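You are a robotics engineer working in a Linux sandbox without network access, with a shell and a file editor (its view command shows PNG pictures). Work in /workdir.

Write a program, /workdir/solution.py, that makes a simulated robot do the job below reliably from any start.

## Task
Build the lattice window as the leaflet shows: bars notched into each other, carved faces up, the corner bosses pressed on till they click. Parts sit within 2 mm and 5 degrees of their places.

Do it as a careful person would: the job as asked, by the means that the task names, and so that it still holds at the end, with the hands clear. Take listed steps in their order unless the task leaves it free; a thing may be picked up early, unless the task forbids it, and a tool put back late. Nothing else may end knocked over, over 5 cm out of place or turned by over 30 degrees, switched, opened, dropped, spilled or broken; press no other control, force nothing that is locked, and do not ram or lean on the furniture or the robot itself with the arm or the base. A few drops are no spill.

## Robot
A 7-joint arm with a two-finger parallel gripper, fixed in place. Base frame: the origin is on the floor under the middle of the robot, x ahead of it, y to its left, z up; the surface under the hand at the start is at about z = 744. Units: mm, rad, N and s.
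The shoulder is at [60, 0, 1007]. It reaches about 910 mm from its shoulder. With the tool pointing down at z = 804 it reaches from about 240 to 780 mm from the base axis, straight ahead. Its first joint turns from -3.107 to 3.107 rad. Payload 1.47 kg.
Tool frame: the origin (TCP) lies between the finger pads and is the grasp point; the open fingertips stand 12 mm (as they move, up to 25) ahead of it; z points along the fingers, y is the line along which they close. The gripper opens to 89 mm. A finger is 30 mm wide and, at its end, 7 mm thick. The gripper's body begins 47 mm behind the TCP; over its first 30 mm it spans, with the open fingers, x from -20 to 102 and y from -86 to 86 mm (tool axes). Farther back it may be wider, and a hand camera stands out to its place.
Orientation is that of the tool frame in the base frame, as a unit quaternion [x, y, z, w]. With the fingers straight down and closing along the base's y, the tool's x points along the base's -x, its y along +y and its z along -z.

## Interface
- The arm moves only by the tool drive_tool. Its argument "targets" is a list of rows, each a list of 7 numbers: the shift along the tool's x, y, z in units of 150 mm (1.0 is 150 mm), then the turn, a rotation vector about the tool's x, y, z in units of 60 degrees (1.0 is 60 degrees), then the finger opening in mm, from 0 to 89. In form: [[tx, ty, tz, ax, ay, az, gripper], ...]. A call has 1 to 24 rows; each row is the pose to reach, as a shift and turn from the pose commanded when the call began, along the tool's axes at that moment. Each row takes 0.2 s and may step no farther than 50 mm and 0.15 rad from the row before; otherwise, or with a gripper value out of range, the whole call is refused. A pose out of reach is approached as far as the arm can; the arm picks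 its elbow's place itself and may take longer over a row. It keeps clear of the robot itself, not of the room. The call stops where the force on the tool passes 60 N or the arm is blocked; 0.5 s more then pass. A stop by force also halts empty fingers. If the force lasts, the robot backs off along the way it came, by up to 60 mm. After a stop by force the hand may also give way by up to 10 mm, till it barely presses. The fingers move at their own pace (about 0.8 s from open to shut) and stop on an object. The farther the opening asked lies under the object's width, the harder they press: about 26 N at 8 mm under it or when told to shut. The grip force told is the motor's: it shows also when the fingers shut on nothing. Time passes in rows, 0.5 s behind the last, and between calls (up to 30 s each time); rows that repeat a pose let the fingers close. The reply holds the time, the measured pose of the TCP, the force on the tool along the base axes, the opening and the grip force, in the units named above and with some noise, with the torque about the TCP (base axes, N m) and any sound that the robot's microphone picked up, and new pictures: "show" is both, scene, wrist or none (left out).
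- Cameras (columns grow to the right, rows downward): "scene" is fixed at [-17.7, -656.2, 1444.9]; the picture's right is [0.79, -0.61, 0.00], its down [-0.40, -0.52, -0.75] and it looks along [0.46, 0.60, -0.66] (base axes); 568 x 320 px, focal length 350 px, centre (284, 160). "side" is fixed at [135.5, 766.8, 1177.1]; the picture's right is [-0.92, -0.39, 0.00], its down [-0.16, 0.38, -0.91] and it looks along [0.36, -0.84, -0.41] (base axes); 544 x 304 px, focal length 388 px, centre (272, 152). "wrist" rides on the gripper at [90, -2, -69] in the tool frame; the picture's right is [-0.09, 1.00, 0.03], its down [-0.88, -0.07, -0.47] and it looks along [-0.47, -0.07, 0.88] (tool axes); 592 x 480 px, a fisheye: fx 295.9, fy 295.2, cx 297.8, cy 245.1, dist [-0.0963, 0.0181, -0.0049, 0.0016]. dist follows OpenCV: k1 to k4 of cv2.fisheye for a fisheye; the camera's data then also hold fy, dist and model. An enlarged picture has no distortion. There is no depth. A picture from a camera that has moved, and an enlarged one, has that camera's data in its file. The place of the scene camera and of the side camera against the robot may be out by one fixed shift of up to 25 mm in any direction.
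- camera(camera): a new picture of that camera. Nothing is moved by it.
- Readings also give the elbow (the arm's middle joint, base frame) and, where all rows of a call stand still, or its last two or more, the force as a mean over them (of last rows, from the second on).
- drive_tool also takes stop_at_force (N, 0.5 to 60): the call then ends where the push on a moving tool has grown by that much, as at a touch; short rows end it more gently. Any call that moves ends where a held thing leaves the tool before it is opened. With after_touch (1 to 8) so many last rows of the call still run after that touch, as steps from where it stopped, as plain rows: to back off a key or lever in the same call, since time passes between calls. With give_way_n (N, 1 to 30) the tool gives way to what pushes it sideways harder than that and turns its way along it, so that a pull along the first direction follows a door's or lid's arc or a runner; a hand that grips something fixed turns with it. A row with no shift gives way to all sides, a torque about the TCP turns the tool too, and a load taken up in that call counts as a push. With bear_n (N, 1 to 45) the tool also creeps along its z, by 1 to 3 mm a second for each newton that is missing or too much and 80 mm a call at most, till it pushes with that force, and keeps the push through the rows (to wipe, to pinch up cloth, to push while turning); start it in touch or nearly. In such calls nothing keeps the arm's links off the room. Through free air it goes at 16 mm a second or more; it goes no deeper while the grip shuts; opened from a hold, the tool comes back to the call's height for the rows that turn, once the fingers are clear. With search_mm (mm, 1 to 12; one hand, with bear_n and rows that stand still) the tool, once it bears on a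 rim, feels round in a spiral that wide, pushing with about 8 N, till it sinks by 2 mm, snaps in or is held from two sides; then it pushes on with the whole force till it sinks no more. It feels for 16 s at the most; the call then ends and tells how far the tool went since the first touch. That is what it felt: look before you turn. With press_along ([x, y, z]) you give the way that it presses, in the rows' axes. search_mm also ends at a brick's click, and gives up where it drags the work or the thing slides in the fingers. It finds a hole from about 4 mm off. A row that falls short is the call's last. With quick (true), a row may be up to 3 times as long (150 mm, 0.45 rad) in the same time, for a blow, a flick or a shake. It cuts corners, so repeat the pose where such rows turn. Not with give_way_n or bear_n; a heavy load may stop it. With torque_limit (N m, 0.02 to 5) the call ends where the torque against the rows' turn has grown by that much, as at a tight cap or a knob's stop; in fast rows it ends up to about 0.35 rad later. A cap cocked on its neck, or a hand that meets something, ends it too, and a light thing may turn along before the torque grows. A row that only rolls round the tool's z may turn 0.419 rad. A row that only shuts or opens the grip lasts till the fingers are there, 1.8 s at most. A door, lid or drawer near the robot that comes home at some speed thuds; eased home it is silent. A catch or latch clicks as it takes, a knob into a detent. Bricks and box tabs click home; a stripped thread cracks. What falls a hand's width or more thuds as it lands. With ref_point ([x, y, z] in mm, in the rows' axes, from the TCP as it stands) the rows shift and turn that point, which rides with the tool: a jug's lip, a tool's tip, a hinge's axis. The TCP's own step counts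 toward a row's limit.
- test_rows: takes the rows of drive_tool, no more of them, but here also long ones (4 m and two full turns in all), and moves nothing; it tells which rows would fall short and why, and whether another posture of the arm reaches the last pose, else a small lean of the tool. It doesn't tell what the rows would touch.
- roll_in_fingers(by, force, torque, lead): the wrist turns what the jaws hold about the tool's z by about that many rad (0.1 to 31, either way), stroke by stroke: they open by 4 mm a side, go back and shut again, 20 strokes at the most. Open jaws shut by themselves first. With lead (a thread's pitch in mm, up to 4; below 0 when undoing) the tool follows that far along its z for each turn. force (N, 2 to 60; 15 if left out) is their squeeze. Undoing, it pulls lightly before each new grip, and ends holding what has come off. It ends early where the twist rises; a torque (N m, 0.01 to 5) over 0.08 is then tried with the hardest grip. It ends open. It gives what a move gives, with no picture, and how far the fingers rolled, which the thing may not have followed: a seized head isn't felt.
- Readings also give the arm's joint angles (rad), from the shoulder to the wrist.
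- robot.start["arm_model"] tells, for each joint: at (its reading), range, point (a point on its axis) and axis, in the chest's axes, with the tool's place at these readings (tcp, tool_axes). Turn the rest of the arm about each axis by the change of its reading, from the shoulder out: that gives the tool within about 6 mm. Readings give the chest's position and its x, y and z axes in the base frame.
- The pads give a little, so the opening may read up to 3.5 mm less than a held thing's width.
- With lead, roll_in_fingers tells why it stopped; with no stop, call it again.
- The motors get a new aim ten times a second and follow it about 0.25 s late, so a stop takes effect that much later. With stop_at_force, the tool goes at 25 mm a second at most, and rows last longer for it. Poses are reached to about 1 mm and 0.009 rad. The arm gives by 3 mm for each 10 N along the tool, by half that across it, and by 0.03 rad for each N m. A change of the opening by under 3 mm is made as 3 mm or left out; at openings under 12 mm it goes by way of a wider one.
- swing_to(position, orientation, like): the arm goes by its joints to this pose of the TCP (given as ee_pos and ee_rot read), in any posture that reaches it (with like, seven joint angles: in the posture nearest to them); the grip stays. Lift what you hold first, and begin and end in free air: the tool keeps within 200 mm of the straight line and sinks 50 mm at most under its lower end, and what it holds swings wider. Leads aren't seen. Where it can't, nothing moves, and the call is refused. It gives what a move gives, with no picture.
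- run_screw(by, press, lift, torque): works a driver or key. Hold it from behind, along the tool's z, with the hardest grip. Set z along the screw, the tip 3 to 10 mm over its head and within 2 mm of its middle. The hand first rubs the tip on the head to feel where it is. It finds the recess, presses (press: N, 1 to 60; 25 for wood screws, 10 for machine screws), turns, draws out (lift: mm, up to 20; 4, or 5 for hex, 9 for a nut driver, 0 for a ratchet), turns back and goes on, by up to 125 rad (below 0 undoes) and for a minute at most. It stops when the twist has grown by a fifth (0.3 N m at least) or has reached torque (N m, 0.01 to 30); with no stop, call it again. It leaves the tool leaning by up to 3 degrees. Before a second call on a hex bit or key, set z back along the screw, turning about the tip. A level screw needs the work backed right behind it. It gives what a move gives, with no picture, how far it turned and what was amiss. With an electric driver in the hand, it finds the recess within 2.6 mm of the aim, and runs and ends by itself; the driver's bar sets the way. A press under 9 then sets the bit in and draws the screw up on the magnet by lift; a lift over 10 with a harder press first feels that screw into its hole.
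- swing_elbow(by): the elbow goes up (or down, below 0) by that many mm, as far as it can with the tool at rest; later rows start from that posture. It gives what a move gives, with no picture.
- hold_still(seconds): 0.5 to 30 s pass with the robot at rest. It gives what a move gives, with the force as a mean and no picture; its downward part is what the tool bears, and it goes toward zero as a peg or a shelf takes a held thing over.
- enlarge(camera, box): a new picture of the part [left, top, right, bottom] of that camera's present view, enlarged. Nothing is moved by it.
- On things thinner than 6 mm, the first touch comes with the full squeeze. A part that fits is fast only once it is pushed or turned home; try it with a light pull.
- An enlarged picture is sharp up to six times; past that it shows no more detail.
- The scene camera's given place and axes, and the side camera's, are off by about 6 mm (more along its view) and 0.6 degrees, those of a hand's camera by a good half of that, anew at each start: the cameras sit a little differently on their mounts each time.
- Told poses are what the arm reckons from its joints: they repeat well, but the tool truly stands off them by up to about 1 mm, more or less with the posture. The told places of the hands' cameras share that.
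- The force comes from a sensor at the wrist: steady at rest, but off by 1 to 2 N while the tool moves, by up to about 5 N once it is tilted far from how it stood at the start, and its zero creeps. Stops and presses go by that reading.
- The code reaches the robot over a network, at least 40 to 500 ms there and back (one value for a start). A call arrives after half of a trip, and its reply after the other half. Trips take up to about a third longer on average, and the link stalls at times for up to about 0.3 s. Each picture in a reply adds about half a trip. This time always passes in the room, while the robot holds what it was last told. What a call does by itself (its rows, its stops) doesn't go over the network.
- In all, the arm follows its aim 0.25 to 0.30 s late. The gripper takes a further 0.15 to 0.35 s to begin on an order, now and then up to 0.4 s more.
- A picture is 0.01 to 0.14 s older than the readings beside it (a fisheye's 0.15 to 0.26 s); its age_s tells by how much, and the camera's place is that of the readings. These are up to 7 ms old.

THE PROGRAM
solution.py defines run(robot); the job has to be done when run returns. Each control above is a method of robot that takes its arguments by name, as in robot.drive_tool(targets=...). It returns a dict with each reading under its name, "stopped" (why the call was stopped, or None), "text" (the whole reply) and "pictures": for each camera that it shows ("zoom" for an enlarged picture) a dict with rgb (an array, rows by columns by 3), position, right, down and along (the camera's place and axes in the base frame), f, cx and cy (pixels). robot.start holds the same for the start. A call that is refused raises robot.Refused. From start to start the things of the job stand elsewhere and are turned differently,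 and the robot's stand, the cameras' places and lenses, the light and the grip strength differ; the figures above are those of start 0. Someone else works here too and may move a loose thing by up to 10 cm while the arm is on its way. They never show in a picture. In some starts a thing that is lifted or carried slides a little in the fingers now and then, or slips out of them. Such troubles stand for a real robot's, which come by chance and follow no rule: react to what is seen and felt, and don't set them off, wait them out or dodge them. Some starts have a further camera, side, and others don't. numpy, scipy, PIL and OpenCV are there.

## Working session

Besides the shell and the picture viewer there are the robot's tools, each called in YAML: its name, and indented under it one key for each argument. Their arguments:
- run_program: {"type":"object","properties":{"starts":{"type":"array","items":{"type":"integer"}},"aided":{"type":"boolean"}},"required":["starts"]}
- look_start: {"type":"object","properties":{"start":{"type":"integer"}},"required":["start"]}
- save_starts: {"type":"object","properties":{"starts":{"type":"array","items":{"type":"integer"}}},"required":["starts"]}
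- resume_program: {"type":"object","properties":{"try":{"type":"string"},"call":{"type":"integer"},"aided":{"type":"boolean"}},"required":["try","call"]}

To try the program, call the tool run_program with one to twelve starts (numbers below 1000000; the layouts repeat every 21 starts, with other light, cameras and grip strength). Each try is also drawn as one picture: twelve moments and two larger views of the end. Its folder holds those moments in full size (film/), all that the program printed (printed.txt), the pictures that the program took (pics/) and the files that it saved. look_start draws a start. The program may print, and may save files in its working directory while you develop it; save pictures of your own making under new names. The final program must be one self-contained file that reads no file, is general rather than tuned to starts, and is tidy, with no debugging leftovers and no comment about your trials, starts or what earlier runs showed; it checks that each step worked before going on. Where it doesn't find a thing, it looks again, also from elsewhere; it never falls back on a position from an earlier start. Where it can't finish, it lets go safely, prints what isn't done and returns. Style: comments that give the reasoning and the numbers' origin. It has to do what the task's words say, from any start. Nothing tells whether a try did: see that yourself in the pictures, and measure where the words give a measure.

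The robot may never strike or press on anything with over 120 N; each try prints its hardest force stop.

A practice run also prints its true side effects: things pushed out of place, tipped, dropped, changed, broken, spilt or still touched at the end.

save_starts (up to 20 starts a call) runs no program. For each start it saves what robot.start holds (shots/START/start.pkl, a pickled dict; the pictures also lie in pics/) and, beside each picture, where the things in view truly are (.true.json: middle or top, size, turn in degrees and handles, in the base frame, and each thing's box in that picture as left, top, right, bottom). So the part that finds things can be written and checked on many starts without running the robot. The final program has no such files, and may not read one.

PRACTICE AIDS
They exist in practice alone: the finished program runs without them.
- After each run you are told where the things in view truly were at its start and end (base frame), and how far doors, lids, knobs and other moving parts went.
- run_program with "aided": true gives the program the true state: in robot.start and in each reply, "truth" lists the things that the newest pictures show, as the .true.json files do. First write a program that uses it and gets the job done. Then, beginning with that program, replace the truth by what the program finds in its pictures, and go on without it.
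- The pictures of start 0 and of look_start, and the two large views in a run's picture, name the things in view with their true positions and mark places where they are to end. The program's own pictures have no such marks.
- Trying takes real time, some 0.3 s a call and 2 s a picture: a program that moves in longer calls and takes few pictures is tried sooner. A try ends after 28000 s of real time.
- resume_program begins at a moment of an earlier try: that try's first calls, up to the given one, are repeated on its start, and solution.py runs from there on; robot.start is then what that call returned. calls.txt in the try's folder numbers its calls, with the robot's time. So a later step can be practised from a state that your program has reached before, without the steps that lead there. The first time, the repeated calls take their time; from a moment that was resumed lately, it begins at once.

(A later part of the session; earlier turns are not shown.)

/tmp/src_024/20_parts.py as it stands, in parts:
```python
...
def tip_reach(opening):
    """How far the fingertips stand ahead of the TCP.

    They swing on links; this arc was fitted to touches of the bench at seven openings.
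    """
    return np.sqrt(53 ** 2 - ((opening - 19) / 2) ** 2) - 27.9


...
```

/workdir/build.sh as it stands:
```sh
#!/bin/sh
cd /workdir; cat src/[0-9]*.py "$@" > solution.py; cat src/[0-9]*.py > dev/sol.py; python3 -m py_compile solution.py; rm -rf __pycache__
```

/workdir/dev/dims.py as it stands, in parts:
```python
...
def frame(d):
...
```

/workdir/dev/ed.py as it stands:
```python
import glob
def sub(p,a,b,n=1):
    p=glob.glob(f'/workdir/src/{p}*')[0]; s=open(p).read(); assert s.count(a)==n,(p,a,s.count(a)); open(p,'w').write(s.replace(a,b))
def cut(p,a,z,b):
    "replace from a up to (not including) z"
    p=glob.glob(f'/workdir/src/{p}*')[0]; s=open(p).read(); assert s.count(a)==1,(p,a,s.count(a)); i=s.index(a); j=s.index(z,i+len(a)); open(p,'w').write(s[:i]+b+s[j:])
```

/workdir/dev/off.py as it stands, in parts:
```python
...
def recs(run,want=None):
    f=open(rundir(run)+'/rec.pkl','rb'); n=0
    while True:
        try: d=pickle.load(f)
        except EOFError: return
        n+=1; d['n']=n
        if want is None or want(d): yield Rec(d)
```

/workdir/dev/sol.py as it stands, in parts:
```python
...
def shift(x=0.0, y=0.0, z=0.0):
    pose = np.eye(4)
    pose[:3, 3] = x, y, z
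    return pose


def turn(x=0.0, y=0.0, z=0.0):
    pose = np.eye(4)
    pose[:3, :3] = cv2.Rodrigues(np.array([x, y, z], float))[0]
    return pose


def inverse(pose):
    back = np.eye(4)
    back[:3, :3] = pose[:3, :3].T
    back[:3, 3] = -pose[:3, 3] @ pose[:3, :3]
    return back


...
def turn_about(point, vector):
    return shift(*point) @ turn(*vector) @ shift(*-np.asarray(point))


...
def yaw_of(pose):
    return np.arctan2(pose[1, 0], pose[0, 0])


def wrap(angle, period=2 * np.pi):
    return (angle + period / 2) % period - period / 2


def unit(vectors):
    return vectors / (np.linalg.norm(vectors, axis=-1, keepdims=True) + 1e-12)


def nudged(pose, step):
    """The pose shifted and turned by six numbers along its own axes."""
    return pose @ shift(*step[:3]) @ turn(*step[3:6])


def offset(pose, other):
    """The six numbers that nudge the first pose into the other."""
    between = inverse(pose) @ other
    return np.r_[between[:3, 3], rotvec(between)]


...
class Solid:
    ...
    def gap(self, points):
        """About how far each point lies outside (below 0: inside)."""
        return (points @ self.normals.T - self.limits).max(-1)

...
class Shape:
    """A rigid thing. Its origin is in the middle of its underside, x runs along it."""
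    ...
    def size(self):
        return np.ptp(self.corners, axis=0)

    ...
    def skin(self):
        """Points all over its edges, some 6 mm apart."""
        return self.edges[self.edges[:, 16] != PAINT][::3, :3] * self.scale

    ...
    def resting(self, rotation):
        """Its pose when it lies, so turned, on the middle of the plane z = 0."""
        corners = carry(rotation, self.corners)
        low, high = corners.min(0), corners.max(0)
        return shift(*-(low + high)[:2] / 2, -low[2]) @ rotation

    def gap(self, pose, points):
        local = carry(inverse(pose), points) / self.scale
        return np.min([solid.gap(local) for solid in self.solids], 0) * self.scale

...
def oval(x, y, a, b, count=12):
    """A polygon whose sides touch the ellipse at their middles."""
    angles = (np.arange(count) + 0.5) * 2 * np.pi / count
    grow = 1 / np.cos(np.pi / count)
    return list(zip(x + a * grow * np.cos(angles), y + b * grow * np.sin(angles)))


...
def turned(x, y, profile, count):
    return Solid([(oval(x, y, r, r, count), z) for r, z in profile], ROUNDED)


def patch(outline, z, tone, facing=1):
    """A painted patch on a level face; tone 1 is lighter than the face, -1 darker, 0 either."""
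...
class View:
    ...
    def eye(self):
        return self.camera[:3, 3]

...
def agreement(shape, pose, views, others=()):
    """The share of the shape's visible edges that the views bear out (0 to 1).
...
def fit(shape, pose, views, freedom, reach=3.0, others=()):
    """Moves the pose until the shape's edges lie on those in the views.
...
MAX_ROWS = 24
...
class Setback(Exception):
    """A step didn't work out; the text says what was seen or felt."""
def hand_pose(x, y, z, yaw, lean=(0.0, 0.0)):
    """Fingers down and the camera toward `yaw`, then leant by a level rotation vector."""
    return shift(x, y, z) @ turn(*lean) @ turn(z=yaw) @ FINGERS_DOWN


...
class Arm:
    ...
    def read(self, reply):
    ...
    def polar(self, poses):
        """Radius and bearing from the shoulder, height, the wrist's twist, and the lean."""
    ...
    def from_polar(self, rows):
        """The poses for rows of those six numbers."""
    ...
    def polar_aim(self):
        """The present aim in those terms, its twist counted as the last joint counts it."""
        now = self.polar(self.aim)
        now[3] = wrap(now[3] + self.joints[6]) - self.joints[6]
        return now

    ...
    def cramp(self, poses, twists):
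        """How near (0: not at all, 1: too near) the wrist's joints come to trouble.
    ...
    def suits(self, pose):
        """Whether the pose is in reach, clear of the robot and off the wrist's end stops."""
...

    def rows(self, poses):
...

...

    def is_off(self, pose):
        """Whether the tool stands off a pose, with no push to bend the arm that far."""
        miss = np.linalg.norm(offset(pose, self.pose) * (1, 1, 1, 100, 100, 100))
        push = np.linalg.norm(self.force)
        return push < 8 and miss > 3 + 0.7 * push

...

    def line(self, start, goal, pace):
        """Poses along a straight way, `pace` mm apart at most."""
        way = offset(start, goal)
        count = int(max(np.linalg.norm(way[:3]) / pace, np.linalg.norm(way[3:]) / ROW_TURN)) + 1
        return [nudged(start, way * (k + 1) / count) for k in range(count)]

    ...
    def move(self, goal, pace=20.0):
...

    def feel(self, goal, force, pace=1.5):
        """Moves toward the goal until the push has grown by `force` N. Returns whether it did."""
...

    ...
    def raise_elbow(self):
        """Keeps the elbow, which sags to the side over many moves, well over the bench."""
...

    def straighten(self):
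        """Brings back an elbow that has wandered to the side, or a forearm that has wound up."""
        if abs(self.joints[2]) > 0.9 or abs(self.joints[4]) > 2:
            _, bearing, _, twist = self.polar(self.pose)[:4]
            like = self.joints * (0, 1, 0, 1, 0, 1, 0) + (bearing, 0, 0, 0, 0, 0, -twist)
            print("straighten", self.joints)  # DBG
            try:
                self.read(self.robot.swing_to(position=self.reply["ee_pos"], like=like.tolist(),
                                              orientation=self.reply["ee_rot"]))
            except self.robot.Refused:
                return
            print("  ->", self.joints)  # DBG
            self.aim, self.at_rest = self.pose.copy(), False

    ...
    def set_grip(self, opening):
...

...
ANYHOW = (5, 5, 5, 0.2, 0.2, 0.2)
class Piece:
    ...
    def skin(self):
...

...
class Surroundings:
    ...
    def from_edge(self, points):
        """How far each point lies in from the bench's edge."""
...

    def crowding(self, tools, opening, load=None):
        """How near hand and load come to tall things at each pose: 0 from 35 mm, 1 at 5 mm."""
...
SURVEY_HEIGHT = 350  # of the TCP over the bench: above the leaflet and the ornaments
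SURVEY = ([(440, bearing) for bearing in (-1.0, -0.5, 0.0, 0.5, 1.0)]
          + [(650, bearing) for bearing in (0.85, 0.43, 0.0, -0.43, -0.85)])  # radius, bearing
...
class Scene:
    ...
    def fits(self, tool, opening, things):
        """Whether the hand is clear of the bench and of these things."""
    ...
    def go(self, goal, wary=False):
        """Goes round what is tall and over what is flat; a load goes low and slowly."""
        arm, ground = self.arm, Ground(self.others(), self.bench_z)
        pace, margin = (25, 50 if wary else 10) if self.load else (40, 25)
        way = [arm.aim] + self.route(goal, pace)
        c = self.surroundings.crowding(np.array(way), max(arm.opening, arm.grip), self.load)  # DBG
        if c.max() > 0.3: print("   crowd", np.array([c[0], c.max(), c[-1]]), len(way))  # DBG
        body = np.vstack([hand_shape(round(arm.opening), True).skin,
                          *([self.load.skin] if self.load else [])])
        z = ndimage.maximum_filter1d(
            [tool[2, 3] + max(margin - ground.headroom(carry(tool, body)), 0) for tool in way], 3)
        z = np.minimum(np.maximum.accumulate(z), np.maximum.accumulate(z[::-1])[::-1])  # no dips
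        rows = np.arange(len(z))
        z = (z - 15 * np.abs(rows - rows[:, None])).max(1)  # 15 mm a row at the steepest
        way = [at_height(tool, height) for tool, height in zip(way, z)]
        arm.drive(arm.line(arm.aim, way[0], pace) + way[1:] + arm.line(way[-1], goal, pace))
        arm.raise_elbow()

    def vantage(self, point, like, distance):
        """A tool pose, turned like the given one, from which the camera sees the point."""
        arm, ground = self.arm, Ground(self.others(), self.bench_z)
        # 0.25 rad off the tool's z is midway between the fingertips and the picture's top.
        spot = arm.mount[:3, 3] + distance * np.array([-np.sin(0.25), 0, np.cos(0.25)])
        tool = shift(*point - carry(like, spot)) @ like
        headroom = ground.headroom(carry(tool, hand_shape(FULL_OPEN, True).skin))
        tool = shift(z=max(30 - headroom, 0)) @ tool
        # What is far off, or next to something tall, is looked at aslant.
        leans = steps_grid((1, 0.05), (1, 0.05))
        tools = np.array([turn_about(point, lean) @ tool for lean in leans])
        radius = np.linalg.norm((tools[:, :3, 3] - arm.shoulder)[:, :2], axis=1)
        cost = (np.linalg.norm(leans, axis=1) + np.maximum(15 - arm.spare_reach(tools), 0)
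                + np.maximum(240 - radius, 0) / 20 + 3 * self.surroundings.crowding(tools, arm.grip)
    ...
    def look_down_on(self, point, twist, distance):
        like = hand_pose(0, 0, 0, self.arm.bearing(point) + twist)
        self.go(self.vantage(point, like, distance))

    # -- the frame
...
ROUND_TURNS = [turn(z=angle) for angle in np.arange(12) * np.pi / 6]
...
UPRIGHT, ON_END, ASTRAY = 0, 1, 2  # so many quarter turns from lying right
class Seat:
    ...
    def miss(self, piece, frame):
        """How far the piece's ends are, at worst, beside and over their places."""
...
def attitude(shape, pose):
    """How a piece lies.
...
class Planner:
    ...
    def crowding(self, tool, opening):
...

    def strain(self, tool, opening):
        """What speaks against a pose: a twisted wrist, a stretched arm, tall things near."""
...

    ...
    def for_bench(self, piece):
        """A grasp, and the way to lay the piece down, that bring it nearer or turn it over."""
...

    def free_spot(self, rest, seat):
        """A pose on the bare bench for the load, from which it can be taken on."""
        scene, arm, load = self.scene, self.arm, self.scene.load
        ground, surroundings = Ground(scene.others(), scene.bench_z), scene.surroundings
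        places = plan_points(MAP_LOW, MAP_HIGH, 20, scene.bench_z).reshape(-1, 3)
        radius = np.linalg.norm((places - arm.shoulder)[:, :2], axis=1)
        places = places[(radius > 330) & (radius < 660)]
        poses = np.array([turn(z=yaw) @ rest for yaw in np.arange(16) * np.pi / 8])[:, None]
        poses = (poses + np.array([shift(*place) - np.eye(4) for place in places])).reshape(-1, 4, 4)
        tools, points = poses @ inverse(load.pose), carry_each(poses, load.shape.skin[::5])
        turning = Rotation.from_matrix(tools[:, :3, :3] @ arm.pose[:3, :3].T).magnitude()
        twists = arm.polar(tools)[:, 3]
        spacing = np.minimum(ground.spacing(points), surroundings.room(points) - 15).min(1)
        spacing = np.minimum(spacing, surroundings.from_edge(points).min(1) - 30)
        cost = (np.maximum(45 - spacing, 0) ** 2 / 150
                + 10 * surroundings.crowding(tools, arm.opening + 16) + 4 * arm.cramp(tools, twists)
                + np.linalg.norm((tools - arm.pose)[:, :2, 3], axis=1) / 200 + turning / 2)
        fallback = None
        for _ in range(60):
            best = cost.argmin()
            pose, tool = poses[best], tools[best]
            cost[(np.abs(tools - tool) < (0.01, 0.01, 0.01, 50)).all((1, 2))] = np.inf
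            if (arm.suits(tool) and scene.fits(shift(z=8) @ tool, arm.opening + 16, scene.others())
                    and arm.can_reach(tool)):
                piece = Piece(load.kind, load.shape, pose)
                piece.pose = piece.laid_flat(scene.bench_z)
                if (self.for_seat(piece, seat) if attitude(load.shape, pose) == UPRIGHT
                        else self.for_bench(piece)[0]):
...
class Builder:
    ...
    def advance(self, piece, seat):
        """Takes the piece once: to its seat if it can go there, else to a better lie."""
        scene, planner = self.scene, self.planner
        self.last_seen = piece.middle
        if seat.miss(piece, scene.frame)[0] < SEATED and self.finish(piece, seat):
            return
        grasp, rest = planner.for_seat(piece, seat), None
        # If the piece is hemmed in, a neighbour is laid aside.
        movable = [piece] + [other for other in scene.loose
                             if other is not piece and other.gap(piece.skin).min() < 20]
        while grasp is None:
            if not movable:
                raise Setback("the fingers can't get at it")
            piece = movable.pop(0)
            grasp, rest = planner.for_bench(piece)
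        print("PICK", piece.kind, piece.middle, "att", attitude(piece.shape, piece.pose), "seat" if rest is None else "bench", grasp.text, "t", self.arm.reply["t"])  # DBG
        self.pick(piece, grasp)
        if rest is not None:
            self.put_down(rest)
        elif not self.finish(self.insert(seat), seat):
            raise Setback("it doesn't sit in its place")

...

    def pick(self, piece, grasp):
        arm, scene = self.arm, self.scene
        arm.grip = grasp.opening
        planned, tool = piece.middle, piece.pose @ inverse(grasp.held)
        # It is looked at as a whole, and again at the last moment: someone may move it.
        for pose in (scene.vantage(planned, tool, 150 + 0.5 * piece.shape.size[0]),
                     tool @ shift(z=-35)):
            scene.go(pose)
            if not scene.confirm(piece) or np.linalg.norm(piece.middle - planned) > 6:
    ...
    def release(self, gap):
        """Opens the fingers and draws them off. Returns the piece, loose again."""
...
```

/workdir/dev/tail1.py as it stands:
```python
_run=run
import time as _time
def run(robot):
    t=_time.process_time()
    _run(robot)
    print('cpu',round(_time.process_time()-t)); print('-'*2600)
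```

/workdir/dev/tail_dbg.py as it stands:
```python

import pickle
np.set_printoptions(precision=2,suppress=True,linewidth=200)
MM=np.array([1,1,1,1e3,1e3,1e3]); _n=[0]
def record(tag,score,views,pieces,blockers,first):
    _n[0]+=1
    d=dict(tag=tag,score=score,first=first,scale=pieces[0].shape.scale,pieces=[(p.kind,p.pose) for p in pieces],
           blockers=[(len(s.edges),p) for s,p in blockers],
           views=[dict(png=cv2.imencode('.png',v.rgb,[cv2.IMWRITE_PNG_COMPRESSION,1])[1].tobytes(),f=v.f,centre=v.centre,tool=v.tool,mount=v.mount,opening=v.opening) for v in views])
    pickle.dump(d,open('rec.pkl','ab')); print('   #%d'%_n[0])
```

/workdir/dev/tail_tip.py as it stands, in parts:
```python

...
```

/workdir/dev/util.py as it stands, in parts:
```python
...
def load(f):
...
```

```bash
cd /workdir/dev; python3 - <<'E'
from ed import *
sub('40','''        now[3] = wrap(now[3] + self.joints[6]) - self.joints[6]
''','''        now[3] = wrap(now[3] + self.joints[6] / 3) - self.joints[6] / 3
''')
sub('40','''"""The present aim in those terms, its twist counted as the last joint counts it."""''',
'''"""The present aim in those terms; near a half turn, the last joint tells which way round."""''')
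cut('40','    def is_off(self, pose):','    def line(self','''    def miss(self, pose):
        """How far (mm) the hand, taken as 100 mm long, stands off a pose."""
        return np.linalg.norm(offset(pose, self.pose) * (1, 1, 1, 100, 100, 100))

    def is_off(self, pose):
        """Whether the tool stands off a pose, with no push to bend the arm that far."""
        push = np.linalg.norm(self.force)
        return push < 8 and self.miss(pose) > 3 + 0.7 * push

    def drive(self, poses, **options):
        """One row for each pose. Returns whether a touch that was asked for ended the move."""
        self.at_rest, shortfalls = False, 0
        while poses and shortfalls < 8:
            some, poses = poses[:MAX_ROWS], poses[MAX_ROWS:]
            stopped = self.read(self.robot.drive_tool(targets=self.rows(some), **options))
            if stopped and "as was asked" in stopped:  # the aim then stays on the rows' line
                way = unit((some[-1] - self.aim)[:3, 3])
                self.aim = shift(*way * (way @ (self.pose - some[-1])[:3, 3])) @ some[-1]
                return True
            if stopped:
                self.aim = self.pose.copy()
                raise Setback(stopped)
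            if self.is_off(some[-1]):
                # A row that falls short ends the call, so the way is taken up again behind it.
                print("   SHORT", offset(some[-1], self.pose) * MM, self.joints, self.force)  # DBG
                self.aim, shortfalls = self.pose.copy(), shortfalls + 1
                poses = (some + poses)[np.argmin([self.miss(pose) for pose in some]) + 1:]
                poses = poses and self.line(self.aim, poses[:3][-1], 40) + poses[3:]
            else:  # in free air it stands at its aim, so the readings keep the reckoning true
                trust = 0.25 if np.linalg.norm(self.force) < 2 else 0
                self.aim = nudged(some[-1], trust * offset(some[-1], self.pose))
        return False

''')
cut('40','    def straighten(self):','            _, bearing, _, twist','''    def is_wound(self, elbow_limit):
        """Whether the elbow has wandered that far (rad) to the side, or the forearm has spun."""
        return abs(self.joints[2]) > elbow_limit or abs(self.joints[4]) > 2

    def straighten(self):
        """Brings back the usual posture, if the hand is high enough to swing freely."""
        if self.is_wound(0.9) and self.pose[2, 3] > self.shoulder[2]:
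''')
sub('60','''        arm.raise_elbow()

''','''        arm.raise_elbow()
        if arm.miss(goal) > 20:
            raise Setback("the arm can't get there")

    def unwind(self):
        """Takes an arm whose joints have flipped over into free air, and straightens it."""
        arm = self.arm
        if arm.is_wound(1.6):
            free = arm.polar(arm.aim)
            free[0], free[2] = SURVEY[0][0], self.bench_z + SURVEY_HEIGHT
            with contextlib.suppress(Setback):
                self.go(arm.from_polar([free])[0])
            arm.straighten()

''')
sub('60','''        self.go(self.vantage(point, like, distance))
''','''        self.unwind()
        with contextlib.suppress(Setback):  # a look from part of the way may do as well
            self.go(self.vantage(point, like, distance))
''')
sub('65','''    def free_spot(self, rest, seat):''','''    def for_dragging(self, piece):
        """A pose with shut fingertips on the piece's top, and a level way toward free room."""
        scene, others = self.scene, self.scene.others(piece)

        def room(way):
            points = np.vstack([piece.skin + share * way for share in (0.3, 0.6, 1)])
            gaps = np.min([scene.surroundings.room(points), scene.surroundings.from_edge(points),
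                           *(other.gap(points) for other in others)], axis=0)
            return np.minimum(gaps, 25).mean() + min(gaps.min(), 0)

        way = max((30 * spin[:3, 0] for spin in ROUND_TURNS), key=room)
        x, y, _ = piece.middle
        top = piece.skin[np.linalg.norm(piece.skin[:, :2] - (x, y), axis=1) < 25, 2].max()
        tools = [(abs(aside) / 20, hand_pose(x, y, top + tip_reach(0), yaw_of(piece.pose))
                  @ spin @ shift(aside)) for spin in ROUND_TURNS for aside in (0, -6, 6, -12, 12)]
        for _, tool in sorted(tools, key=lambda one: one[0] + self.strain(one[1], 0)):
            if all(self.arm.suits(end) and self.crowding(end, 0) < 1 and scene.fits(end, 0, others)
                   for end in (tool, shift(*way) @ tool)):
                return tool, way
        raise Setback("the fingers can't get at it")

    def free_spot(self, rest, seat):''')
sub('65','''                + np.linalg.norm((tools - arm.pose)[:, :2, 3], axis=1) / 200 + turning / 2)
''','''                + np.linalg.norm((tools - arm.pose)[:, :2, 3], axis=1) / 200 + turning / 2)
        if attitude(load.shape, rest) != UPRIGHT:  # a leant hand needs reach to spare all round
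            cost += np.maximum(arm.polar(tools)[:, 0] - 520, 0) / 50
''')
cut('70','''        # If the piece is hemmed in, a neighbour''','''        print("PICK"''','''        # If the piece is hemmed in, a neighbour is laid aside, or else it is dragged clear.
        for chosen in [piece] + [other for other in scene.loose
                                 if other is not piece and other.gap(piece.skin).min() < 20]:
            if grasp is None:
                grasp, rest = planner.for_bench(chosen)
            if grasp:
                break
        else:
            self.drag(piece)
            raise Setback("it lay hemmed in and had to be dragged")
        piece = chosen
''')
sub('70','''        self.last_seen = piece.middle
        if seat.miss''','''        self.last_seen = piece.middle
        scene.unwind()
        if seat.miss''')
sub('70','''    def pick(self, piece, grasp):''','''    def drag(self, piece):
        """Slides a piece over the bench, on which it has less hold than on the rubber tips."""
        arm = self.arm
        tool, way = self.planner.for_dragging(piece)
        self.scene.go(shift(z=30) @ tool)
        arm.set_grip(0)
        if arm.feel(shift(z=-4) @ tool, 3) and arm.miss(tool) < 4:
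            arm.move(shift(z=-1) @ arm.aim)  # that much give is 3 N
            arm.drive(arm.line(arm.aim, shift(*way) @ arm.aim, 4))
            piece.pose = shift(*way) @ piece.pose
        print("  drag", way, offset(tool, arm.pose), arm.force)  # DBG
        arm.move(shift(z=30) @ arm.aim)

    def pick(self, piece, grasp):''')
E
cd ..
./build.sh dev/tail_dbg.py dev/tail_tip.py dev/tail1.py; cat > dev/tail_hem.py <<'E'

# practice only: lays each piece against the frame once (bosses on their side), to exercise dragging
_insert=Builder.insert
def insert(self,seat):
    arm,scene=self.arm,self.scene; k=self.seats.index(seat)
    if not getattr(seat,'tipped',0) and k in PLAN:
        seat.tipped=1; S=scene.load.shape; sc=S.scale
        arm.move(shift(z=25)@arm.aim)
        if PLAN[k]=='tip':
            pose=self.planner.free_spot(S.resting(turn(y=np.pi/2)) if 0 else S.resting(np.eye(4)),seat)
            tool=pose@inverse(scene.load.pose)
            for yaw in np.arange(12)*np.pi/6:
                t=shift(z=22)@turn_about(tool[:3,3],(0,0,yaw))@tool@turn(y=1.25)
                if arm.suits(t) and arm.cramp(t,arm.polar(t)[3])<.3 and self.planner.crowding(t,30)<.3 and scene.fits(t,40,scene.others()):
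                    scene.go(t); self.release(16); raise Setback('TIPPED')
        else:
            x,y,yaw,push=PLAN[k]
            for side in (1,-1):
              for flip in (0,np.pi):
                pose=scene.frame.pose@shift(side*x*sc,y*sc)@turn(z=yaw+flip); tool=pose@inverse(scene.load.pose)
                P=Piece(seat.kind,S,pose)
                if arm.suits(tool) and all(o.gap(P.skin).min()>22 for o in scene.loose):
                    scene.go(shift(z=40)@tool); arm.feel(shift(z=-3)@tool,3,pace=3); p=self.release(4)
                    d=-side*push*scene.frame.pose[:3,0]
                    arm.set_grip(0); t=shift(*-unit(d)*(S.size[1]/2+17))@tool; arm.move(shift(z=40)@t); arm.move(shift(z=2)@t)
                    arm.feel(shift(*d+unit(d)*9)@arm.aim,2.5); arm.move(shift(*-unit(d)*5)@arm.aim); arm.move(shift(z=40)@arm.aim)
                    raise Setback('HEMMED')
    return _insert(self,seat)
Builder.insert=insert
PLAN={0:(124,0,np.pi/2,19),1:(126,0,np.pi/2,20),4:(124,0,np.pi/2,19),9:(131,0,np.pi/2,19),13:(130,20,np.pi/2,19),14:'tip',15:'tip'}
E
sed -n 1,50p src/20_parts.py
```

```text
# ----------------------------------------------------------------------------
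# The kit. Sizes are in mm, measured in rectified close-ups, for a kit whose
# mouldings are 200 long. The kit at hand is this one times a common scale,
# which is measured on its frame.
# ----------------------------------------------------------------------------

DARK, PALE, SIDE, CROSS = "dark bar", "pale bar", "side moulding", "cross moulding"
CREST, BOSS, FRAME = "crest", "boss", "frame"
SLOTS = (-48, -16, 16, 48)  # middles of the frame's slots and of the bars' notches
SLOT_FLOOR, FRAME_TOP, MOULDING_TOP = 8, 24, 36
PIN, PIN_TOP = 88, 44  # the corner pins stand at (+-PIN, +-PIN)
PEG_X, PEG_Y, PEG_TOP = 16, 120, 34  # the crest's two pegs on the lintel
CREST_Y = 132  # the crest's middle when it sits on them
PAINT_RISE = 0.3  # the carving shows this far over its face


def carving(half_length, count, half_width, line, y, z, tone):
    """A carved band: two lines, and between them rings and diamonds by turns from both ends."""
    pitch, z, rows = 2 * half_length / count, z + PAINT_RISE, []
    for side in (-1, 1):
        middle = y + side * half_width
        rows += patch(rectangle(-half_length, half_length, middle - line / 2, middle + line / 2),
                      z, tone)
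        for k in range(count // 2):
            x, a, b = side * (half_length - (k + 0.5) * pitch), 0.42 * pitch, 0.7 * half_width
            diamond = [(x + a, y), (x, y + b), (x - a, y), (x, y - b)]
            rows += patch(diamond if k % 2 else oval(x, y, 0.7 * a, 0.85 * b), z, tone)
    return rows


def hole(x, y, z, facing):
    return patch(oval(x, y, 3.8, 3.8), z, -1, facing)


def teeth(half_length):
    """The stretches between the four notches, which are 11 wide."""
    ends = [-half_length] + [x + side for x in SLOTS for side in (-5.5, 5.5)] + [half_length]
    return list(zip(ends[::2], ends[1::2]))


def frame_shape():
    """x runs along the lintel, y from the sill to the lintel."""
    inner, slot_end, outer, top = 75, 87.7, 104, FRAME_TOP
    solids = [prism([(-127.7, outer), (127.7, outer), (139.8, 137.9), (-139.8, 137.9)], 0, top),
              prism([(116, -outer), (-116, -outer), (-127.7, -123.9), (127.7, -123.9)], 0, top)]
    for s in (-1, 1):
        solids += [block(s * slot_end, s * outer, -slot_end, slot_end, 0, top),
                   block(-outer, outer, s * slot_end, s * outer, 0, top),
```

```bash
cd /workdir; sed -i "s/print('-'\*2600)/print(' '*2600+'.')/" dev/tail1.py; ./build.sh dev/tail_dbg.py dev/tail_hem.py dev/tail1.py
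```

```text
(no output)
```

run_program:
  starts: [6,21]

```text
start 6: the program ran to its end; ended at 2714 s after 1704 calls; force stops 1, the hardest at 60 N; side effects: none; picture: runs/027_start6/film.png
truly, at the start (base frame, mm): dark lattice bar middle [271.0, 336.0, 739.0], turned 98.0 degrees; pale lattice bar middle [373.0, -299.0, 739.0], turned -83.0 degrees; dark lattice bar middle [381.0, 306.0, 739.0], turned -99.0 degrees; pale lattice bar middle [436.0, 297.0, 739.0], turned -79.0 degrees; dark lattice bar middle [615.0, 431.0, 739.0], turned 92.0 degrees; pale lattice bar middle [541.0, 341.0, 739.0], turned -89.0 degrees; dark lattice bar middle [472.0, 387.0, 739.0], turned -91.0 degrees; pale lattice bar middle [647.0, 206.0, 739.0], turned -102.0 degrees; side moulding middle [339.0, 364.0, 737.0], turned 90.0 degrees; cross moulding middle [449.0, -287.0, 737.0], turned -96.0 degrees; side moulding middle [517.0, -334.0, 737.0], turned 105.0 degrees; cross moulding middle [558.0, -272.0, 737.0], turned -75.0 degrees; peacock crest middle [652.0, -200.0, 738.0], turned 153.0 degrees; corner boss middle [676.0, -131.0, 738.0], turned 64.0 degrees; corner boss middle [532.0, -134.0, 738.0], turned -166.0 degrees; corner boss middle [637.0, 52.0, 738.0], turned -69.0 degrees
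truly, at the end (base frame, mm): dark lattice bar middle [420.0, 32.0, 746.0], turned 103.0 degrees; pale lattice bar middle [468.0, 27.0, 746.0], turned 13.0 degrees; dark lattice bar middle [510.0, 52.0, 746.0], turned -77.0 degrees; pale lattice bar middle [476.0, -3.0, 746.0], turned -167.0 degrees; dark lattice bar middle [450.0, 39.0, 746.0], turned 103.0 degrees; pale lattice bar middle [462.0, 57.0, 746.0], turned -167.0 degrees; dark lattice bar middle [480.0, 46.0, 746.0], turned -77.0 degrees; pale lattice bar middle [455.0, 88.0, 746.0], turned -167.0 degrees; side moulding middle [485.0, -40.0, 760.0], turned 13.0 degrees; cross moulding middle [383.0, 24.0, 760.0], turned 103.0 degrees; side moulding middle [446.0, 125.0, 760.0], turned -167.0 degrees; cross moulding middle [549.0, 61.0, 760.0], turned 103.0 degrees; peacock crest middle [590.0, 71.0, 761.0], turned -77.0 degrees; corner boss middle [676.0, -131.0, 738.0], turned 64.0 degrees; corner boss middle [438.0, -116.0, 738.0], turned -14.0 degrees; corner boss middle [567.0, -22.0, 773.0], turned 33.0 degrees
                                                                                                                                                                                                                                                                                                                                                                                                                                                                                                                                                                                                                                                                                                                                                                                                                                                                                                                                                                                                                                                                                                                                                                                                                                                                                                                                                  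                                                                                                                                                                                                                                                                                                                                                                                                                                                                                                                                                                                                                                                                                                                                                                                                                                                                                                                                                                                                                                                                                                                                                                                                                                                .

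start 21: the program ran to its end; ended at 1208 s after 545 calls; force stops 0; side effects: none; picture: runs/027_start21/film.png
truly, at the start (base frame, mm): dark lattice bar middle [369.0, 274.0, 752.0], turned -107.0 degrees; pale lattice bar middle [432.0, 257.0, 752.0], turned 87.0 degrees; dark lattice bar middle [556.0, 108.0, 752.0], turned 8.0 degrees; pale lattice bar middle [507.0, 264.0, 752.0], turned -88.0 degrees; dark lattice bar middle [551.0, 304.0, 752.0], turned 88.0 degrees; pale lattice bar middle [474.0, 234.0, 752.0], turned -86.0 degrees; dark lattice bar middle [745.0, 235.0, 752.0], turned -43.0 degrees; pale lattice bar middle [661.0, 227.0, 752.0], turned -73.0 degrees; side moulding middle [331.0, -368.0, 750.0], turned 84.0 degrees; cross moulding middle [388.0, -378.0, 750.0], turned -103.0 degrees; side moulding middle [464.0, -334.0, 750.0], turned -101.0 degrees; cross moulding middle [504.0, -371.0, 750.0], turned -99.0 degrees; peacock crest middle [566.0, -452.0, 751.0], turned -179.0 degrees; corner boss middle [524.0, -507.0, 752.0], turned 175.0 degrees; corner boss middle [687.0, -31.0, 752.0], turned 81.0 degrees; corner boss middle [612.0, -312.0, 752.0], turned -23.0 degrees
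truly, at the end (base frame, mm): dark lattice bar middle [369.0, 274.0, 752.0], turned -107.0 degrees; pale lattice bar middle [432.0, 257.0, 752.0], turned 87.0 degrees; dark lattice bar middle [463.0, -169.0, 749.0], turned -4.0 degrees; pale lattice bar middle [507.0, 264.0, 752.0], turned -88.0 degrees; dark lattice bar middle [551.0, 304.0, 752.0], turned 88.0 degrees; pale lattice bar middle [474.0, 234.0, 752.0], turned -86.0 degrees; dark lattice bar middle [745.0, 235.0, 752.0], turned -43.0 degrees; pale lattice bar middle [661.0, 227.0, 752.0], turned -73.0 degrees; side moulding middle [331.0, -368.0, 750.0], turned 84.0 degrees; cross moulding middle [388.0, -378.0, 750.0], turned -103.0 degrees; side moulding middle [464.0, -334.0, 750.0], turned -101.0 degrees; cross moulding middle [504.0, -371.0, 750.0], turned -99.0 degrees; peacock crest middle [566.0, -452.0, 751.0], turned -179.0 degrees; corner boss middle [524.0, -507.0, 752.0], turned 175.0 degrees; corner boss middle [687.0, -31.0, 752.0], turned 81.0 degrees; corner boss middle [612.0, -312.0, 752.0], turned -23.0 degrees
                                                                                                                                                                                                                                                                                                                                                                                                                                                                                                                                                                                                                                                                                                                                                                                                                                                                                                                                                                                                                                                                                                                                                                                                                                                                                                                                  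                                                                                                                                                                                                                                                                                                                                                                                                                                                                                                                                                                                                                                                                                                                                                                                                                                                                                                                                                                                                                                                                                                                                                                                                                                                                .
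```

```bash
cd /workdir; cat > dev/q.sh <<'E'
#!/bin/sh
for d in /workdir/runs/$1_start*; do echo "== $(basename $d)"; grep -n "^[A-Za-z ]*: \|SHORT\|att [12]\|  drag\|^The" $d/printed.txt | sed 's/ roll 0.00 spare 12//; s/  */ /g; s/ cost.*//' | cut -c1-130 | awk -F: '{k=$0; sub(/^[0-9]*:/,"",k); if(k==p){n++}else{if(n)print "   (+" n ")"; n=0; print}; p=k}'; done
E
chmod +x dev/q.sh; dev/q.sh 027
```

```text
== 027_start21
122:dark bar: HEMMED
154: drag [ -0. -30. 0.] [27.16 13.12 1.06 0. 0. 0. ] [-0.3 0.1 -0.3]
155:dark bar: it lay hemmed in and had to be dragged
185: drag [ -0. -30. 0.] [27.13 12.53 1.38 0. -0. 0. ] [-0.5 -0.1 -0.2]
186:dark bar: it lay hemmed in and had to be dragged
218: drag [ -0. -30. 0.] [29.61 -2.05 1.47 0. 0. 0. ] [-0.4 -0.2 0.3]
219:dark bar: it lay hemmed in and had to be dragged
251: drag [ -0. -30. 0.] [27.27 12.46 1.07 0. 0. 0. ] [-0.2 0. 0.4]
252:dark bar: it lay hemmed in and had to be dragged
282: drag [ -0. -30. 0.] [27.43 13.21 1.18 -0. 0. -0. ] [-0.5 0. 0.4]
283:dark bar: it lay hemmed in and had to be dragged
317: drag [ -0. -30. 0.] [27.12 12.92 1.16 0. 0. -0. ] [-0.5 0. 0. ]
318:dark bar: it lay hemmed in and had to be dragged
350: drag [ -0. -30. 0.] [27.23 13.02 1.06 0.01 -0. 0. ] [-0.4 -0.2 0.1]
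351:dark bar: it lay hemmed in and had to be dragged
377: drag [ -0. -30. 0.] [27.03 13.2 1.06 -0. -0. -0. ] [-0.5 0. 0. ]
378:dark bar: it lay hemmed in and had to be dragged
408: drag [ -0. -30. 0.] [26.6 13.2 1.17 0. -0. -0. ] [-0.5 -0.2 0. ]
409:dark bar: it lay hemmed in and had to be dragged
439: drag [ -0. -30. 0.] [26.49 12.44 0.87 -0. 0. -0. ] [-0.3 -0.1 0.2]
440:dark bar: it lay hemmed in and had to be dragged
470: drag [ -0. -30. 0.] [27.29 12.84 1.66 0. 0. 0. ] [-0.4 -0.3 0. ]
471:dark bar: it lay hemmed in and had to be dragged
503: drag [ -0. -30. 0.] [26.7 13.3 0.96 0. 0. 0. ] [-0.3 -0.2 -0.3]
504:dark bar: it lay hemmed in and had to be dragged
540: drag [ -0. -30. 0.] [27.44 12.95 1.26 0. 0. -0. ] [-0.4 -0.2 -0.3]
541:dark bar: it lay hemmed in and had to be dragged
569:Stopped: a dark bar wouldn't go in
570:Not in place: 4 x dark bar, 4 x pale bar, 1 x crest, 2 x side moulding, 2 x cross moulding, 4 x boss
== 027_start6
79:dark bar: HEMMED
113: drag [ -0. -30. 0.] [30.26 2.37 0.19 0. -0. -0. ] [0.2 0.8 2.1]
114:dark bar: it lay hemmed in and had to be dragged
206:dark bar: HEMMED
246: drag [ -0. -30. 0.] [29.73 1.73 0.2 0. -0. -0. ] [0.1 1. 1.9]
247:dark bar: it lay hemmed in and had to be dragged
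289:pale bar: HEMMED
321: drag [ -0. -30. 0.] [29.43 1.83 0.45 0. -0. 0. ] [0.6 0.7 2.1]
322:pale bar: it lay hemmed in and had to be dragged
456:side moulding: HEMMED
466: drag [ -0. -30. 0.] [-1.9 30.2 -0.27 -0. -0. 0. ] [0.5 0.4 2.2]
467:side moulding: it lay hemmed in and had to be dragged
631:boss: TIPPED
716:boss: it catches on the way into its seat
753:boss: it isn't to be seen at its seat
790:boss: it doesn't sit in the fingers as it should
842:boss: it catches on the way into its seat
872:boss: it doesn't sit in the fingers as it should
   (+1)
909:setting it down: it doesn't sit in the fingers as it should
967: SHORT [-0.96 3.57 0.13 -7.9 -3.18 4.14] [-0.64 -0.19 0.56 2.73 0.19 0.58 -1.98] [ 0.1 -0.6 -1. ]
984:boss: stopped in row 3: the force on the tool passed its limit at 60 N (the readings are from after the stop); the commanded p
1018:boss: it doesn't sit in the fingers as it should
1040:boss: it has slid in the fingers
1075:boss: it doesn't sit in the fingers as it should
1078:setting it down: it doesn't sit in the fingers as it should
1163:boss: it catches on the way into its seat
1205:boss: it doesn't sit in the fingers as it should
   (+1)
1249:Stopped: a boss wouldn't go in
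1250:Not in place: 3 x boss
```

```bash
cd /workdir; sed -n '140,156p;172,186p' runs/027_start21/printed.txt | cut -c1-150 | sed 's/  */ /g' | grep -v "rough\|^ frame"; echo; sed -n '631,792p' runs/027_start6/printed.txt | cut -c1-150 | sed 's/  */ /g' | grep -v "rough\|^ frame\|elbow" | tr '\n' '~' | sed 's/~ #/ #/g' | tr '~' '\n'; cat dev/see2.py
```

```text
 second dark bar [ 462.63 -168.38 748.6 ] up [-0. 1. -0.01] low -0.0 0.86 0.88
 #8
 second dark bar [ 464.49 -167.71 749.99] up [ 0. 0.59 -0.81] low -3.2 0.45 0.38
 #9
 second dark bar [ 462.79 -173.16 756.07] up [-0.13 -0.08 -0.99] low -6.6 0.41 0.32
 #10
 second dark bar [ 465.38 -171.47 751.56] up [-0. 0.07 -1. ] low -0.0 0.4 0.35
 #11
 second dark bar [ 418.05 -329.06 785.36] up [ 0.42 -0.05 -0.91] low -1.8 0.36 0.23
 #12
 drag [ -0. -30. 0.] [27.16 13.12 1.06 0. 0. 0. ] [-0.3 0.1 -0.3]
dark bar: it lay hemmed in and had to be dragged
 second dark bar [ 462.53 -170.34 748.61] up [-0.01 1. -0.01] low -0.0 0.85 0.8
 #17
 second dark bar [ 462.81 -167.22 746.43] up [ 0. -0.07 1. ] low -5.8 0.65 0.47
 #18
 second dark bar [ 461.58 -172.85 762.28] up [ 0.05 -0.09 -0.99] low 6.0 0.38 0.26
 #19
 second dark bar [ 461.56 -173.78 751.33] up [ 0.07 0.08 -0.99] low -6.6 0.38 0.31
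 #20
 drag [ -0. -30. 0.] [27.13 12.53 1.38 0. -0. 0. ] [-0.5 -0.1 -0.2]
dark bar: it lay hemmed in and had to be dragged

boss: TIPPED #205 #206
 confirm boss [ 675.68 -129.44 738.14] [-0.01 -0.39 0. -0.02] 0.8 #207
 confirm boss [ 556.69 -130.57 773.79] [ 1.22 2.54 -2.07 -0.04] 0.32 #208 #209
 second boss [ 553.04 -132.04 742.38] up [-0.05 -0.01 1. ] low 3.7 0.97 0.93 #210
 second boss [ 553.02 -132.04 742.42] up [-0.04 -0.01 1. ] low 3.8 0.94 0.93 #211
 second boss [ 553. -132.04 742.42] up [-0.04 -0.01 1. ] low 3.9 0.83 0.93 #212
 second boss [ 552.84 -132.33 736.44] up [-0.04 0.06 -1. ] low -1.9 0.8 0.72 #213
 second boss [ 552.91 -132.37 736.38] up [-0. 0.08 -1. ] low -1.9 0.8 0.72 #214
 second boss [ 552.74 -132.25 736.32] up [-0.06 0.04 -1. ] low -2.0 0.68 0.72 #215
 second boss [ 554.43 -133.95 745.34] up [0.01 0.97 0.24] low 2.5 0.62 0.58 #216
 second boss [ 553.78 -134.95 741.38] up [0.01 0.97 0.23] low -0.0 0.56 0.5 #217
PICK boss [ 553. -132.04 742.42] att 0 seat along 0 pitch 0.00 roll 0.00 spare 12 bite 5.9 cost 0.48 twist -0.3 t 1482.1
 confirm boss [ 553. -132.04 742.42] [-0.39 -0.29 0.08 -0.01] 0.83 #218
 confirm boss [ 552.61 -132.33 742.52] [-0.15 0.33 0.07 -4.14] 0.89 #219
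 grip 20.5 21.0 [ 0.8 -0.4 0. ] [-0.18 0.37 0.25 -0.83 1.05 -0.31]
 load [0.12 0.12 0. 0.01 0.02 0. ] 0.78 #220
 load [-0.28 0.13 0. 0.01 0.05 0.01] 0.73 #221 #222
 home 7 1.07
 left 11.7 [ 0.8 -0.4 0.4]
 left 11.9 [-0.1 -0.5 0.9]
 left 11.8 [ 0. -0.4 0.7]
 left 11.8 [-0.1 -0.4 1.6]
 load [ 0.02 -0.01 -0. 0.02 0.05 0. ] 0.75 #223
 over 11.8
 load [-0.05 -0.03 0. -0.01 0.04 0. ] 0.75 #224 #225
 home 7 1.0
 left 11.8 [ 0.8 -0.7 0.7]
 left 11.9 [ 0.3 -0.5 0.8]
 left 11.9 [ 0.4 -0.4 1. ]
 left 11.9 [-0.2 -0.5 0.6]
 load [0.05 0.03 0. 0.01 0.03 0. ] 0.8 #226
 over 11.9
 load [-0.05 -0.03 -0. 0.01 0.06 0. ] 0.75 #227 #228
 home 7 0.77
 left 12.0 [ 0.6 -0.6 0.3]
 left 12.2 [ 0.3 -0.7 0.4]
 left 12.1 [ 0.2 -1. 1.1]
 left 12.2 [ 0.2 -0.5 0.8]
 load [ 0.04 0.03 -0. 0.02 0.06 0. ] 0.81 #229
 over 12.2
boss: it catches on the way into its seat
 load [0.05 0.03 0. 0.02 0.03 0. ] 0.78 #230
 put [ 400. -100. 730.9] [ 0.24 0.3 -3.94 -4.84 2.28 0.78] [-0.35 0.08 0.06 2.67 -0. 0.39 -2.12] #231 #232
 confirm boss [400.31 -99.63 738.14] [ 1.96 0.07 0. -0.01] 0.97 #233 #234
PICK boss [398.88 -98.29 738.14] att 0 seat along 5 pitch 0.00 roll 0.00 spare 12 bite 5.9 cost 0.49 twist 0.0 t 1627.3
 confirm boss [398.88 -98.29 738.14] [ 1.16 -0.23 -0. -0.02] 0.69 #235
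 confirm boss [398.22 -97.3 738.14] [ 2.16 1.61 0. -0.94] 0.53 #236
 grip 21.3 21.0 [ 0.2 -0.7 0. ] [-0.48 0.43 0.01 0.21 1.99 -0.7 ]
 load [ 0.1 0.02 -0. 0.01 -0.01 0. ] 0.56 #237
 load [ 0.3 0.22 -0. 0.01 -0.01 0. ] 0.6 #238 #239
 home 2 0.32
 left 7.8 [ 0.4 -0.7 0.2]
 left 7.1 [-0.5 -0.2 0.6]
 left 6.7 [ 0.3 -0.9 -0.5]
 left -0.2 [-1.5 0.6 6.1]
 load [-0.16 -0.09 -0. -0.02 0.02 0. ] 0.45 #240
 over 0.2 #241 #242
 inspect [7.32 2.31] [-6.98 -2.2 2.31] 0.31 #243
boss: it isn't to be seen at its seat #244 #245 #246
 second boss [374.66 -19.06 778.15] up [-0.11 0. 0.99] low 38.9 1.0 0.74 #247
 second boss [375.65 -21.49 775.3 ] up [ 0.07 0.96 -0.26] low 34.0 0.64 0.38 #248
 second boss [289.98 7.2 759.51] up [0.01 1. 0.09] low 17.5 0.56 0.36 #249
 second boss [280.79 6.26 741.4 ] up [0.03 0.98 0.19] low -0.0 0.53 0.36 #250
PICK boss [374.66 -19.06 778.15] att 0 seat along 0 pitch 0.00 roll 0.00 spare 12 bite 5.9 cost 0.52 twist -0.5 t 1709.2
 confirm boss [374.66 -19.06 778.15] [ 0.08 -0.36 0.39 0.04] 0.8 #251
 confirm boss [374.78 -19.42 778.54] [-0.12 -0.16 -0.21 -4.31] 0.82 #252
 grip 21.3 21.0 [ 0.1 -0.4 -0.2] [-0.05 -0.31 -0.03 1.02 0.99 2.09]
 load [ 0.07 0.14 0. 0.01 -0.02 0.01] 0.35 #253
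boss: it doesn't sit in the fingers as it should #254
# see2.py run,start,n ... [k=size]
from off import *
ims=[]; size=int(os.environ.get('S',400))
for a in sys.argv[1:]:
    r,s,*ns=map(int,a.split(','))
    for R in recs((r,s),lambda d:d['n'] in ns):
        for v in R.views[:int(os.environ.get('NV',1))]:
            im=overlay(v,[(p.shape,p.pose) for p in R.pieces]+[b for b in R.blockers if 0],size/592); cv2.putText(im,f"{s}#{R.n} {R.tag} {R.score:.2f}",(4,16),0,.5,(255,0,255),2); ims.append(im)
save('/tmp/m.png',mont(ims,min(len(ims),1600//size)))
```

```bash
cd /workdir/dev; S=300 python3 see2.py 27,6,210,219,220,233,235,236,237,240,247,253
```

```text
(no output)
```

View /tmp/m.png

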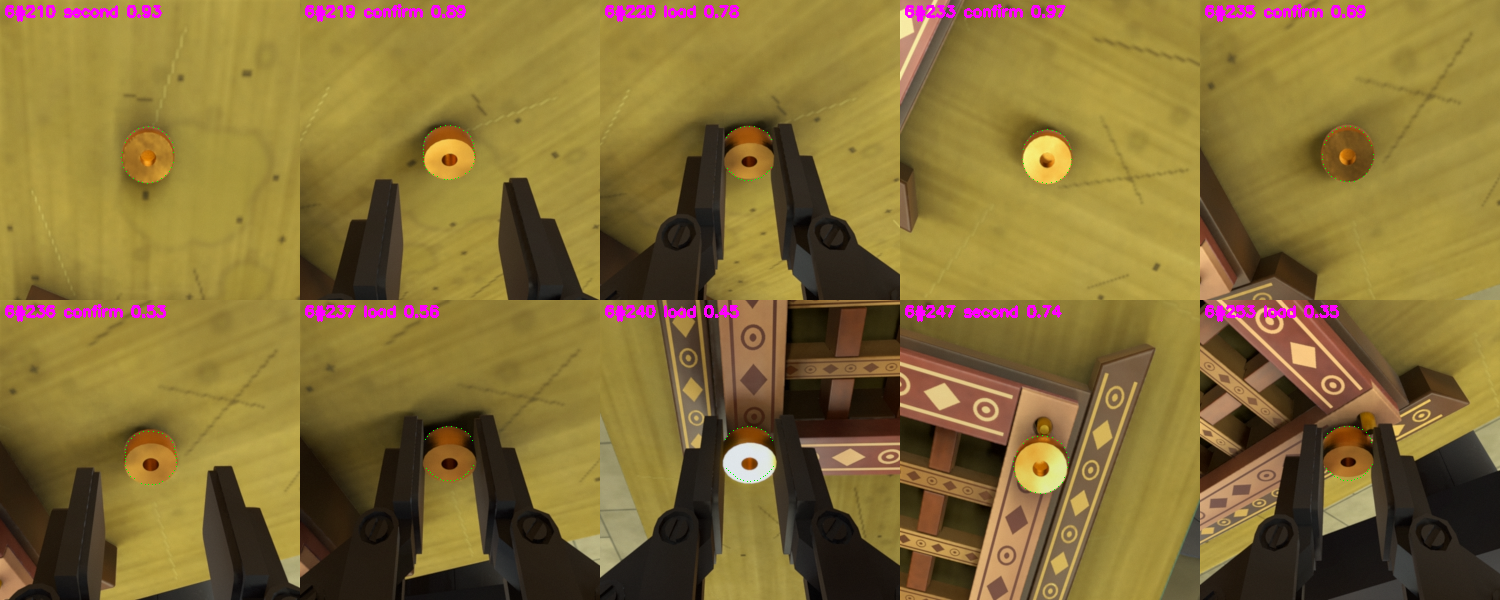

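```bash
cd /workdir/dev; grep -h pressed ../runs/024_start2[67]/printed.txt | cut -c1-60 | head -8; sed -n '/^def agreement/,/^$/p' ../src/30_vision.py; python3 - <<'E'
from off import *
import sol
R=[r for r in recs((27,6),lambda d:d['n'] in (210,247))]
for r in R:
    p=r.pieces[0]; sc=p.shape.scale
    for rad in (2.6,2.9,3.2,3.5,3.8):
        S=Shape([turned(0, 0, [(10.85, 0), (10.85, 8.6), (7.65, 13), (2.5, 15)], 32)],patch(oval(0,0,rad,rad),0,0,-1)+patch(oval(0, 0, 10.8, 10.8, 32), 0, 0, -1),sc)
        q=p.pose@turn_about((0,0,4.3*sc),(np.pi,0,0))
        q,s=fit(S,q,r.views,ANYHOW,1.5); print(r.n,rad,round(s,2),[round(agreement(S,q,[v]),2) for v in r.views],q[:3,3].round(1),q[2,:3].round(2))
E
sed -n '975,990p' ../runs/027_start6/printed.txt | cut -c1-200; S=300 python3 see2.py 27,21,8,17 27,6,330,331,332
```

```text
   pressed 0.32 [-4.2 -0.3 12.9] [ 0.  -0.4]
   pressed 0.21 [-3.1  0.6 12.3] [0.4 0. ]
   pressed 0.23 [-3.   0.3 13.4] [ 0.1 -0.1]
   pressed 0.4 [-4.4 -0.6 15.3] [0.1 0.2]
   pressed 0.59 [-5.1  1.3 13.5] [-0.1  0. ]
   pressed 0.41 [-2.8  2.3 12.7] [-0.1  0.2]
   pressed 0.63 [-4.6 -2.1 13.4] [-0.1 -0.3]
   pressed 0.33 [-3.3 -2.9 12.1] [ 0.  -0.3]
def agreement(shape, pose, views, others=()):
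    """The share of the shape's visible edges that the views bear out (0 to 1).

210 2.6 0.82 [0.8, 0.82] [ 553.2 -131.9  743.6] [-0.06  0.05 -1.  ]
210 2.9 0.79 [0.82, 0.76] [ 553.2 -131.9  743.6] [-0.05  0.04 -1.  ]
210 3.2 0.79 [0.89, 0.68] [ 553.1 -131.9  743.6] [-0.05  0.05 -1.  ]
210 3.5 0.77 [0.91, 0.63] [ 553.1 -131.9  743.6] [-0.04  0.05 -1.  ]
210 3.8 0.75 [0.81, 0.7] [ 553.2 -131.9  743.6] [-0.06  0.05 -1.  ]
247 2.6 0.61 [0.62, 0.62] [374.8 -19.1 779.3] [-0.15 -0.   -0.99]
247 2.9 0.6 [0.66, 0.58] [374.8 -19.1 779.3] [-0.13 -0.01 -0.99]
247 3.2 0.61 [0.64, 0.61] [374.8 -19.1 779.3] [-0.13  0.   -0.99]
247 3.5 0.65 [0.68, 0.64] [374.8 -19.1 779.3] [-0.13 -0.   -0.99]
247 3.8 0.6 [0.66, 0.56] [374.8 -19.1 779.2] [-0.15 -0.01 -0.99]
   left 11.8 [-0.4 -0.3  0.2]
   left 11.8 [-0.2 -0.2  0.7]
  load [-0.01  0.05  0.    0.01  0.02  0.02] 0.52
   #313
   over 11.8
  load [ 0.   -0.02  0.    0.01  0.02  0.02] 0.66
   #314
   frame [-0.04  0.12  0.06  0.04] 0.97
   #315
boss: stopped in row 3: the force on the tool passed its limit at 60 N (the readings are from after the stop); the commanded pose is now the measured one
  load [ 0.03 -0.01  0.    0.03  0.02  0.02] 0.73
   #316
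  put [ 420.  -120.   730.9] [ 0.29  0.59 -3.74  2.76 -4.45 -3.64] [-0.7   0.14  0.37  2.58 -0.13  0.42 -1.92]
   elbow [-0.8  -0.32  0.78] [-0.47 -0.25  0.52] [47.0, 66.1, 1296.9] [47.0, 36.1, 1302.1] [ 0.13  0.52 -0.2 ] None
   frame [-0.3   0.62 -0.2   0.19] 0.59
   #317
```

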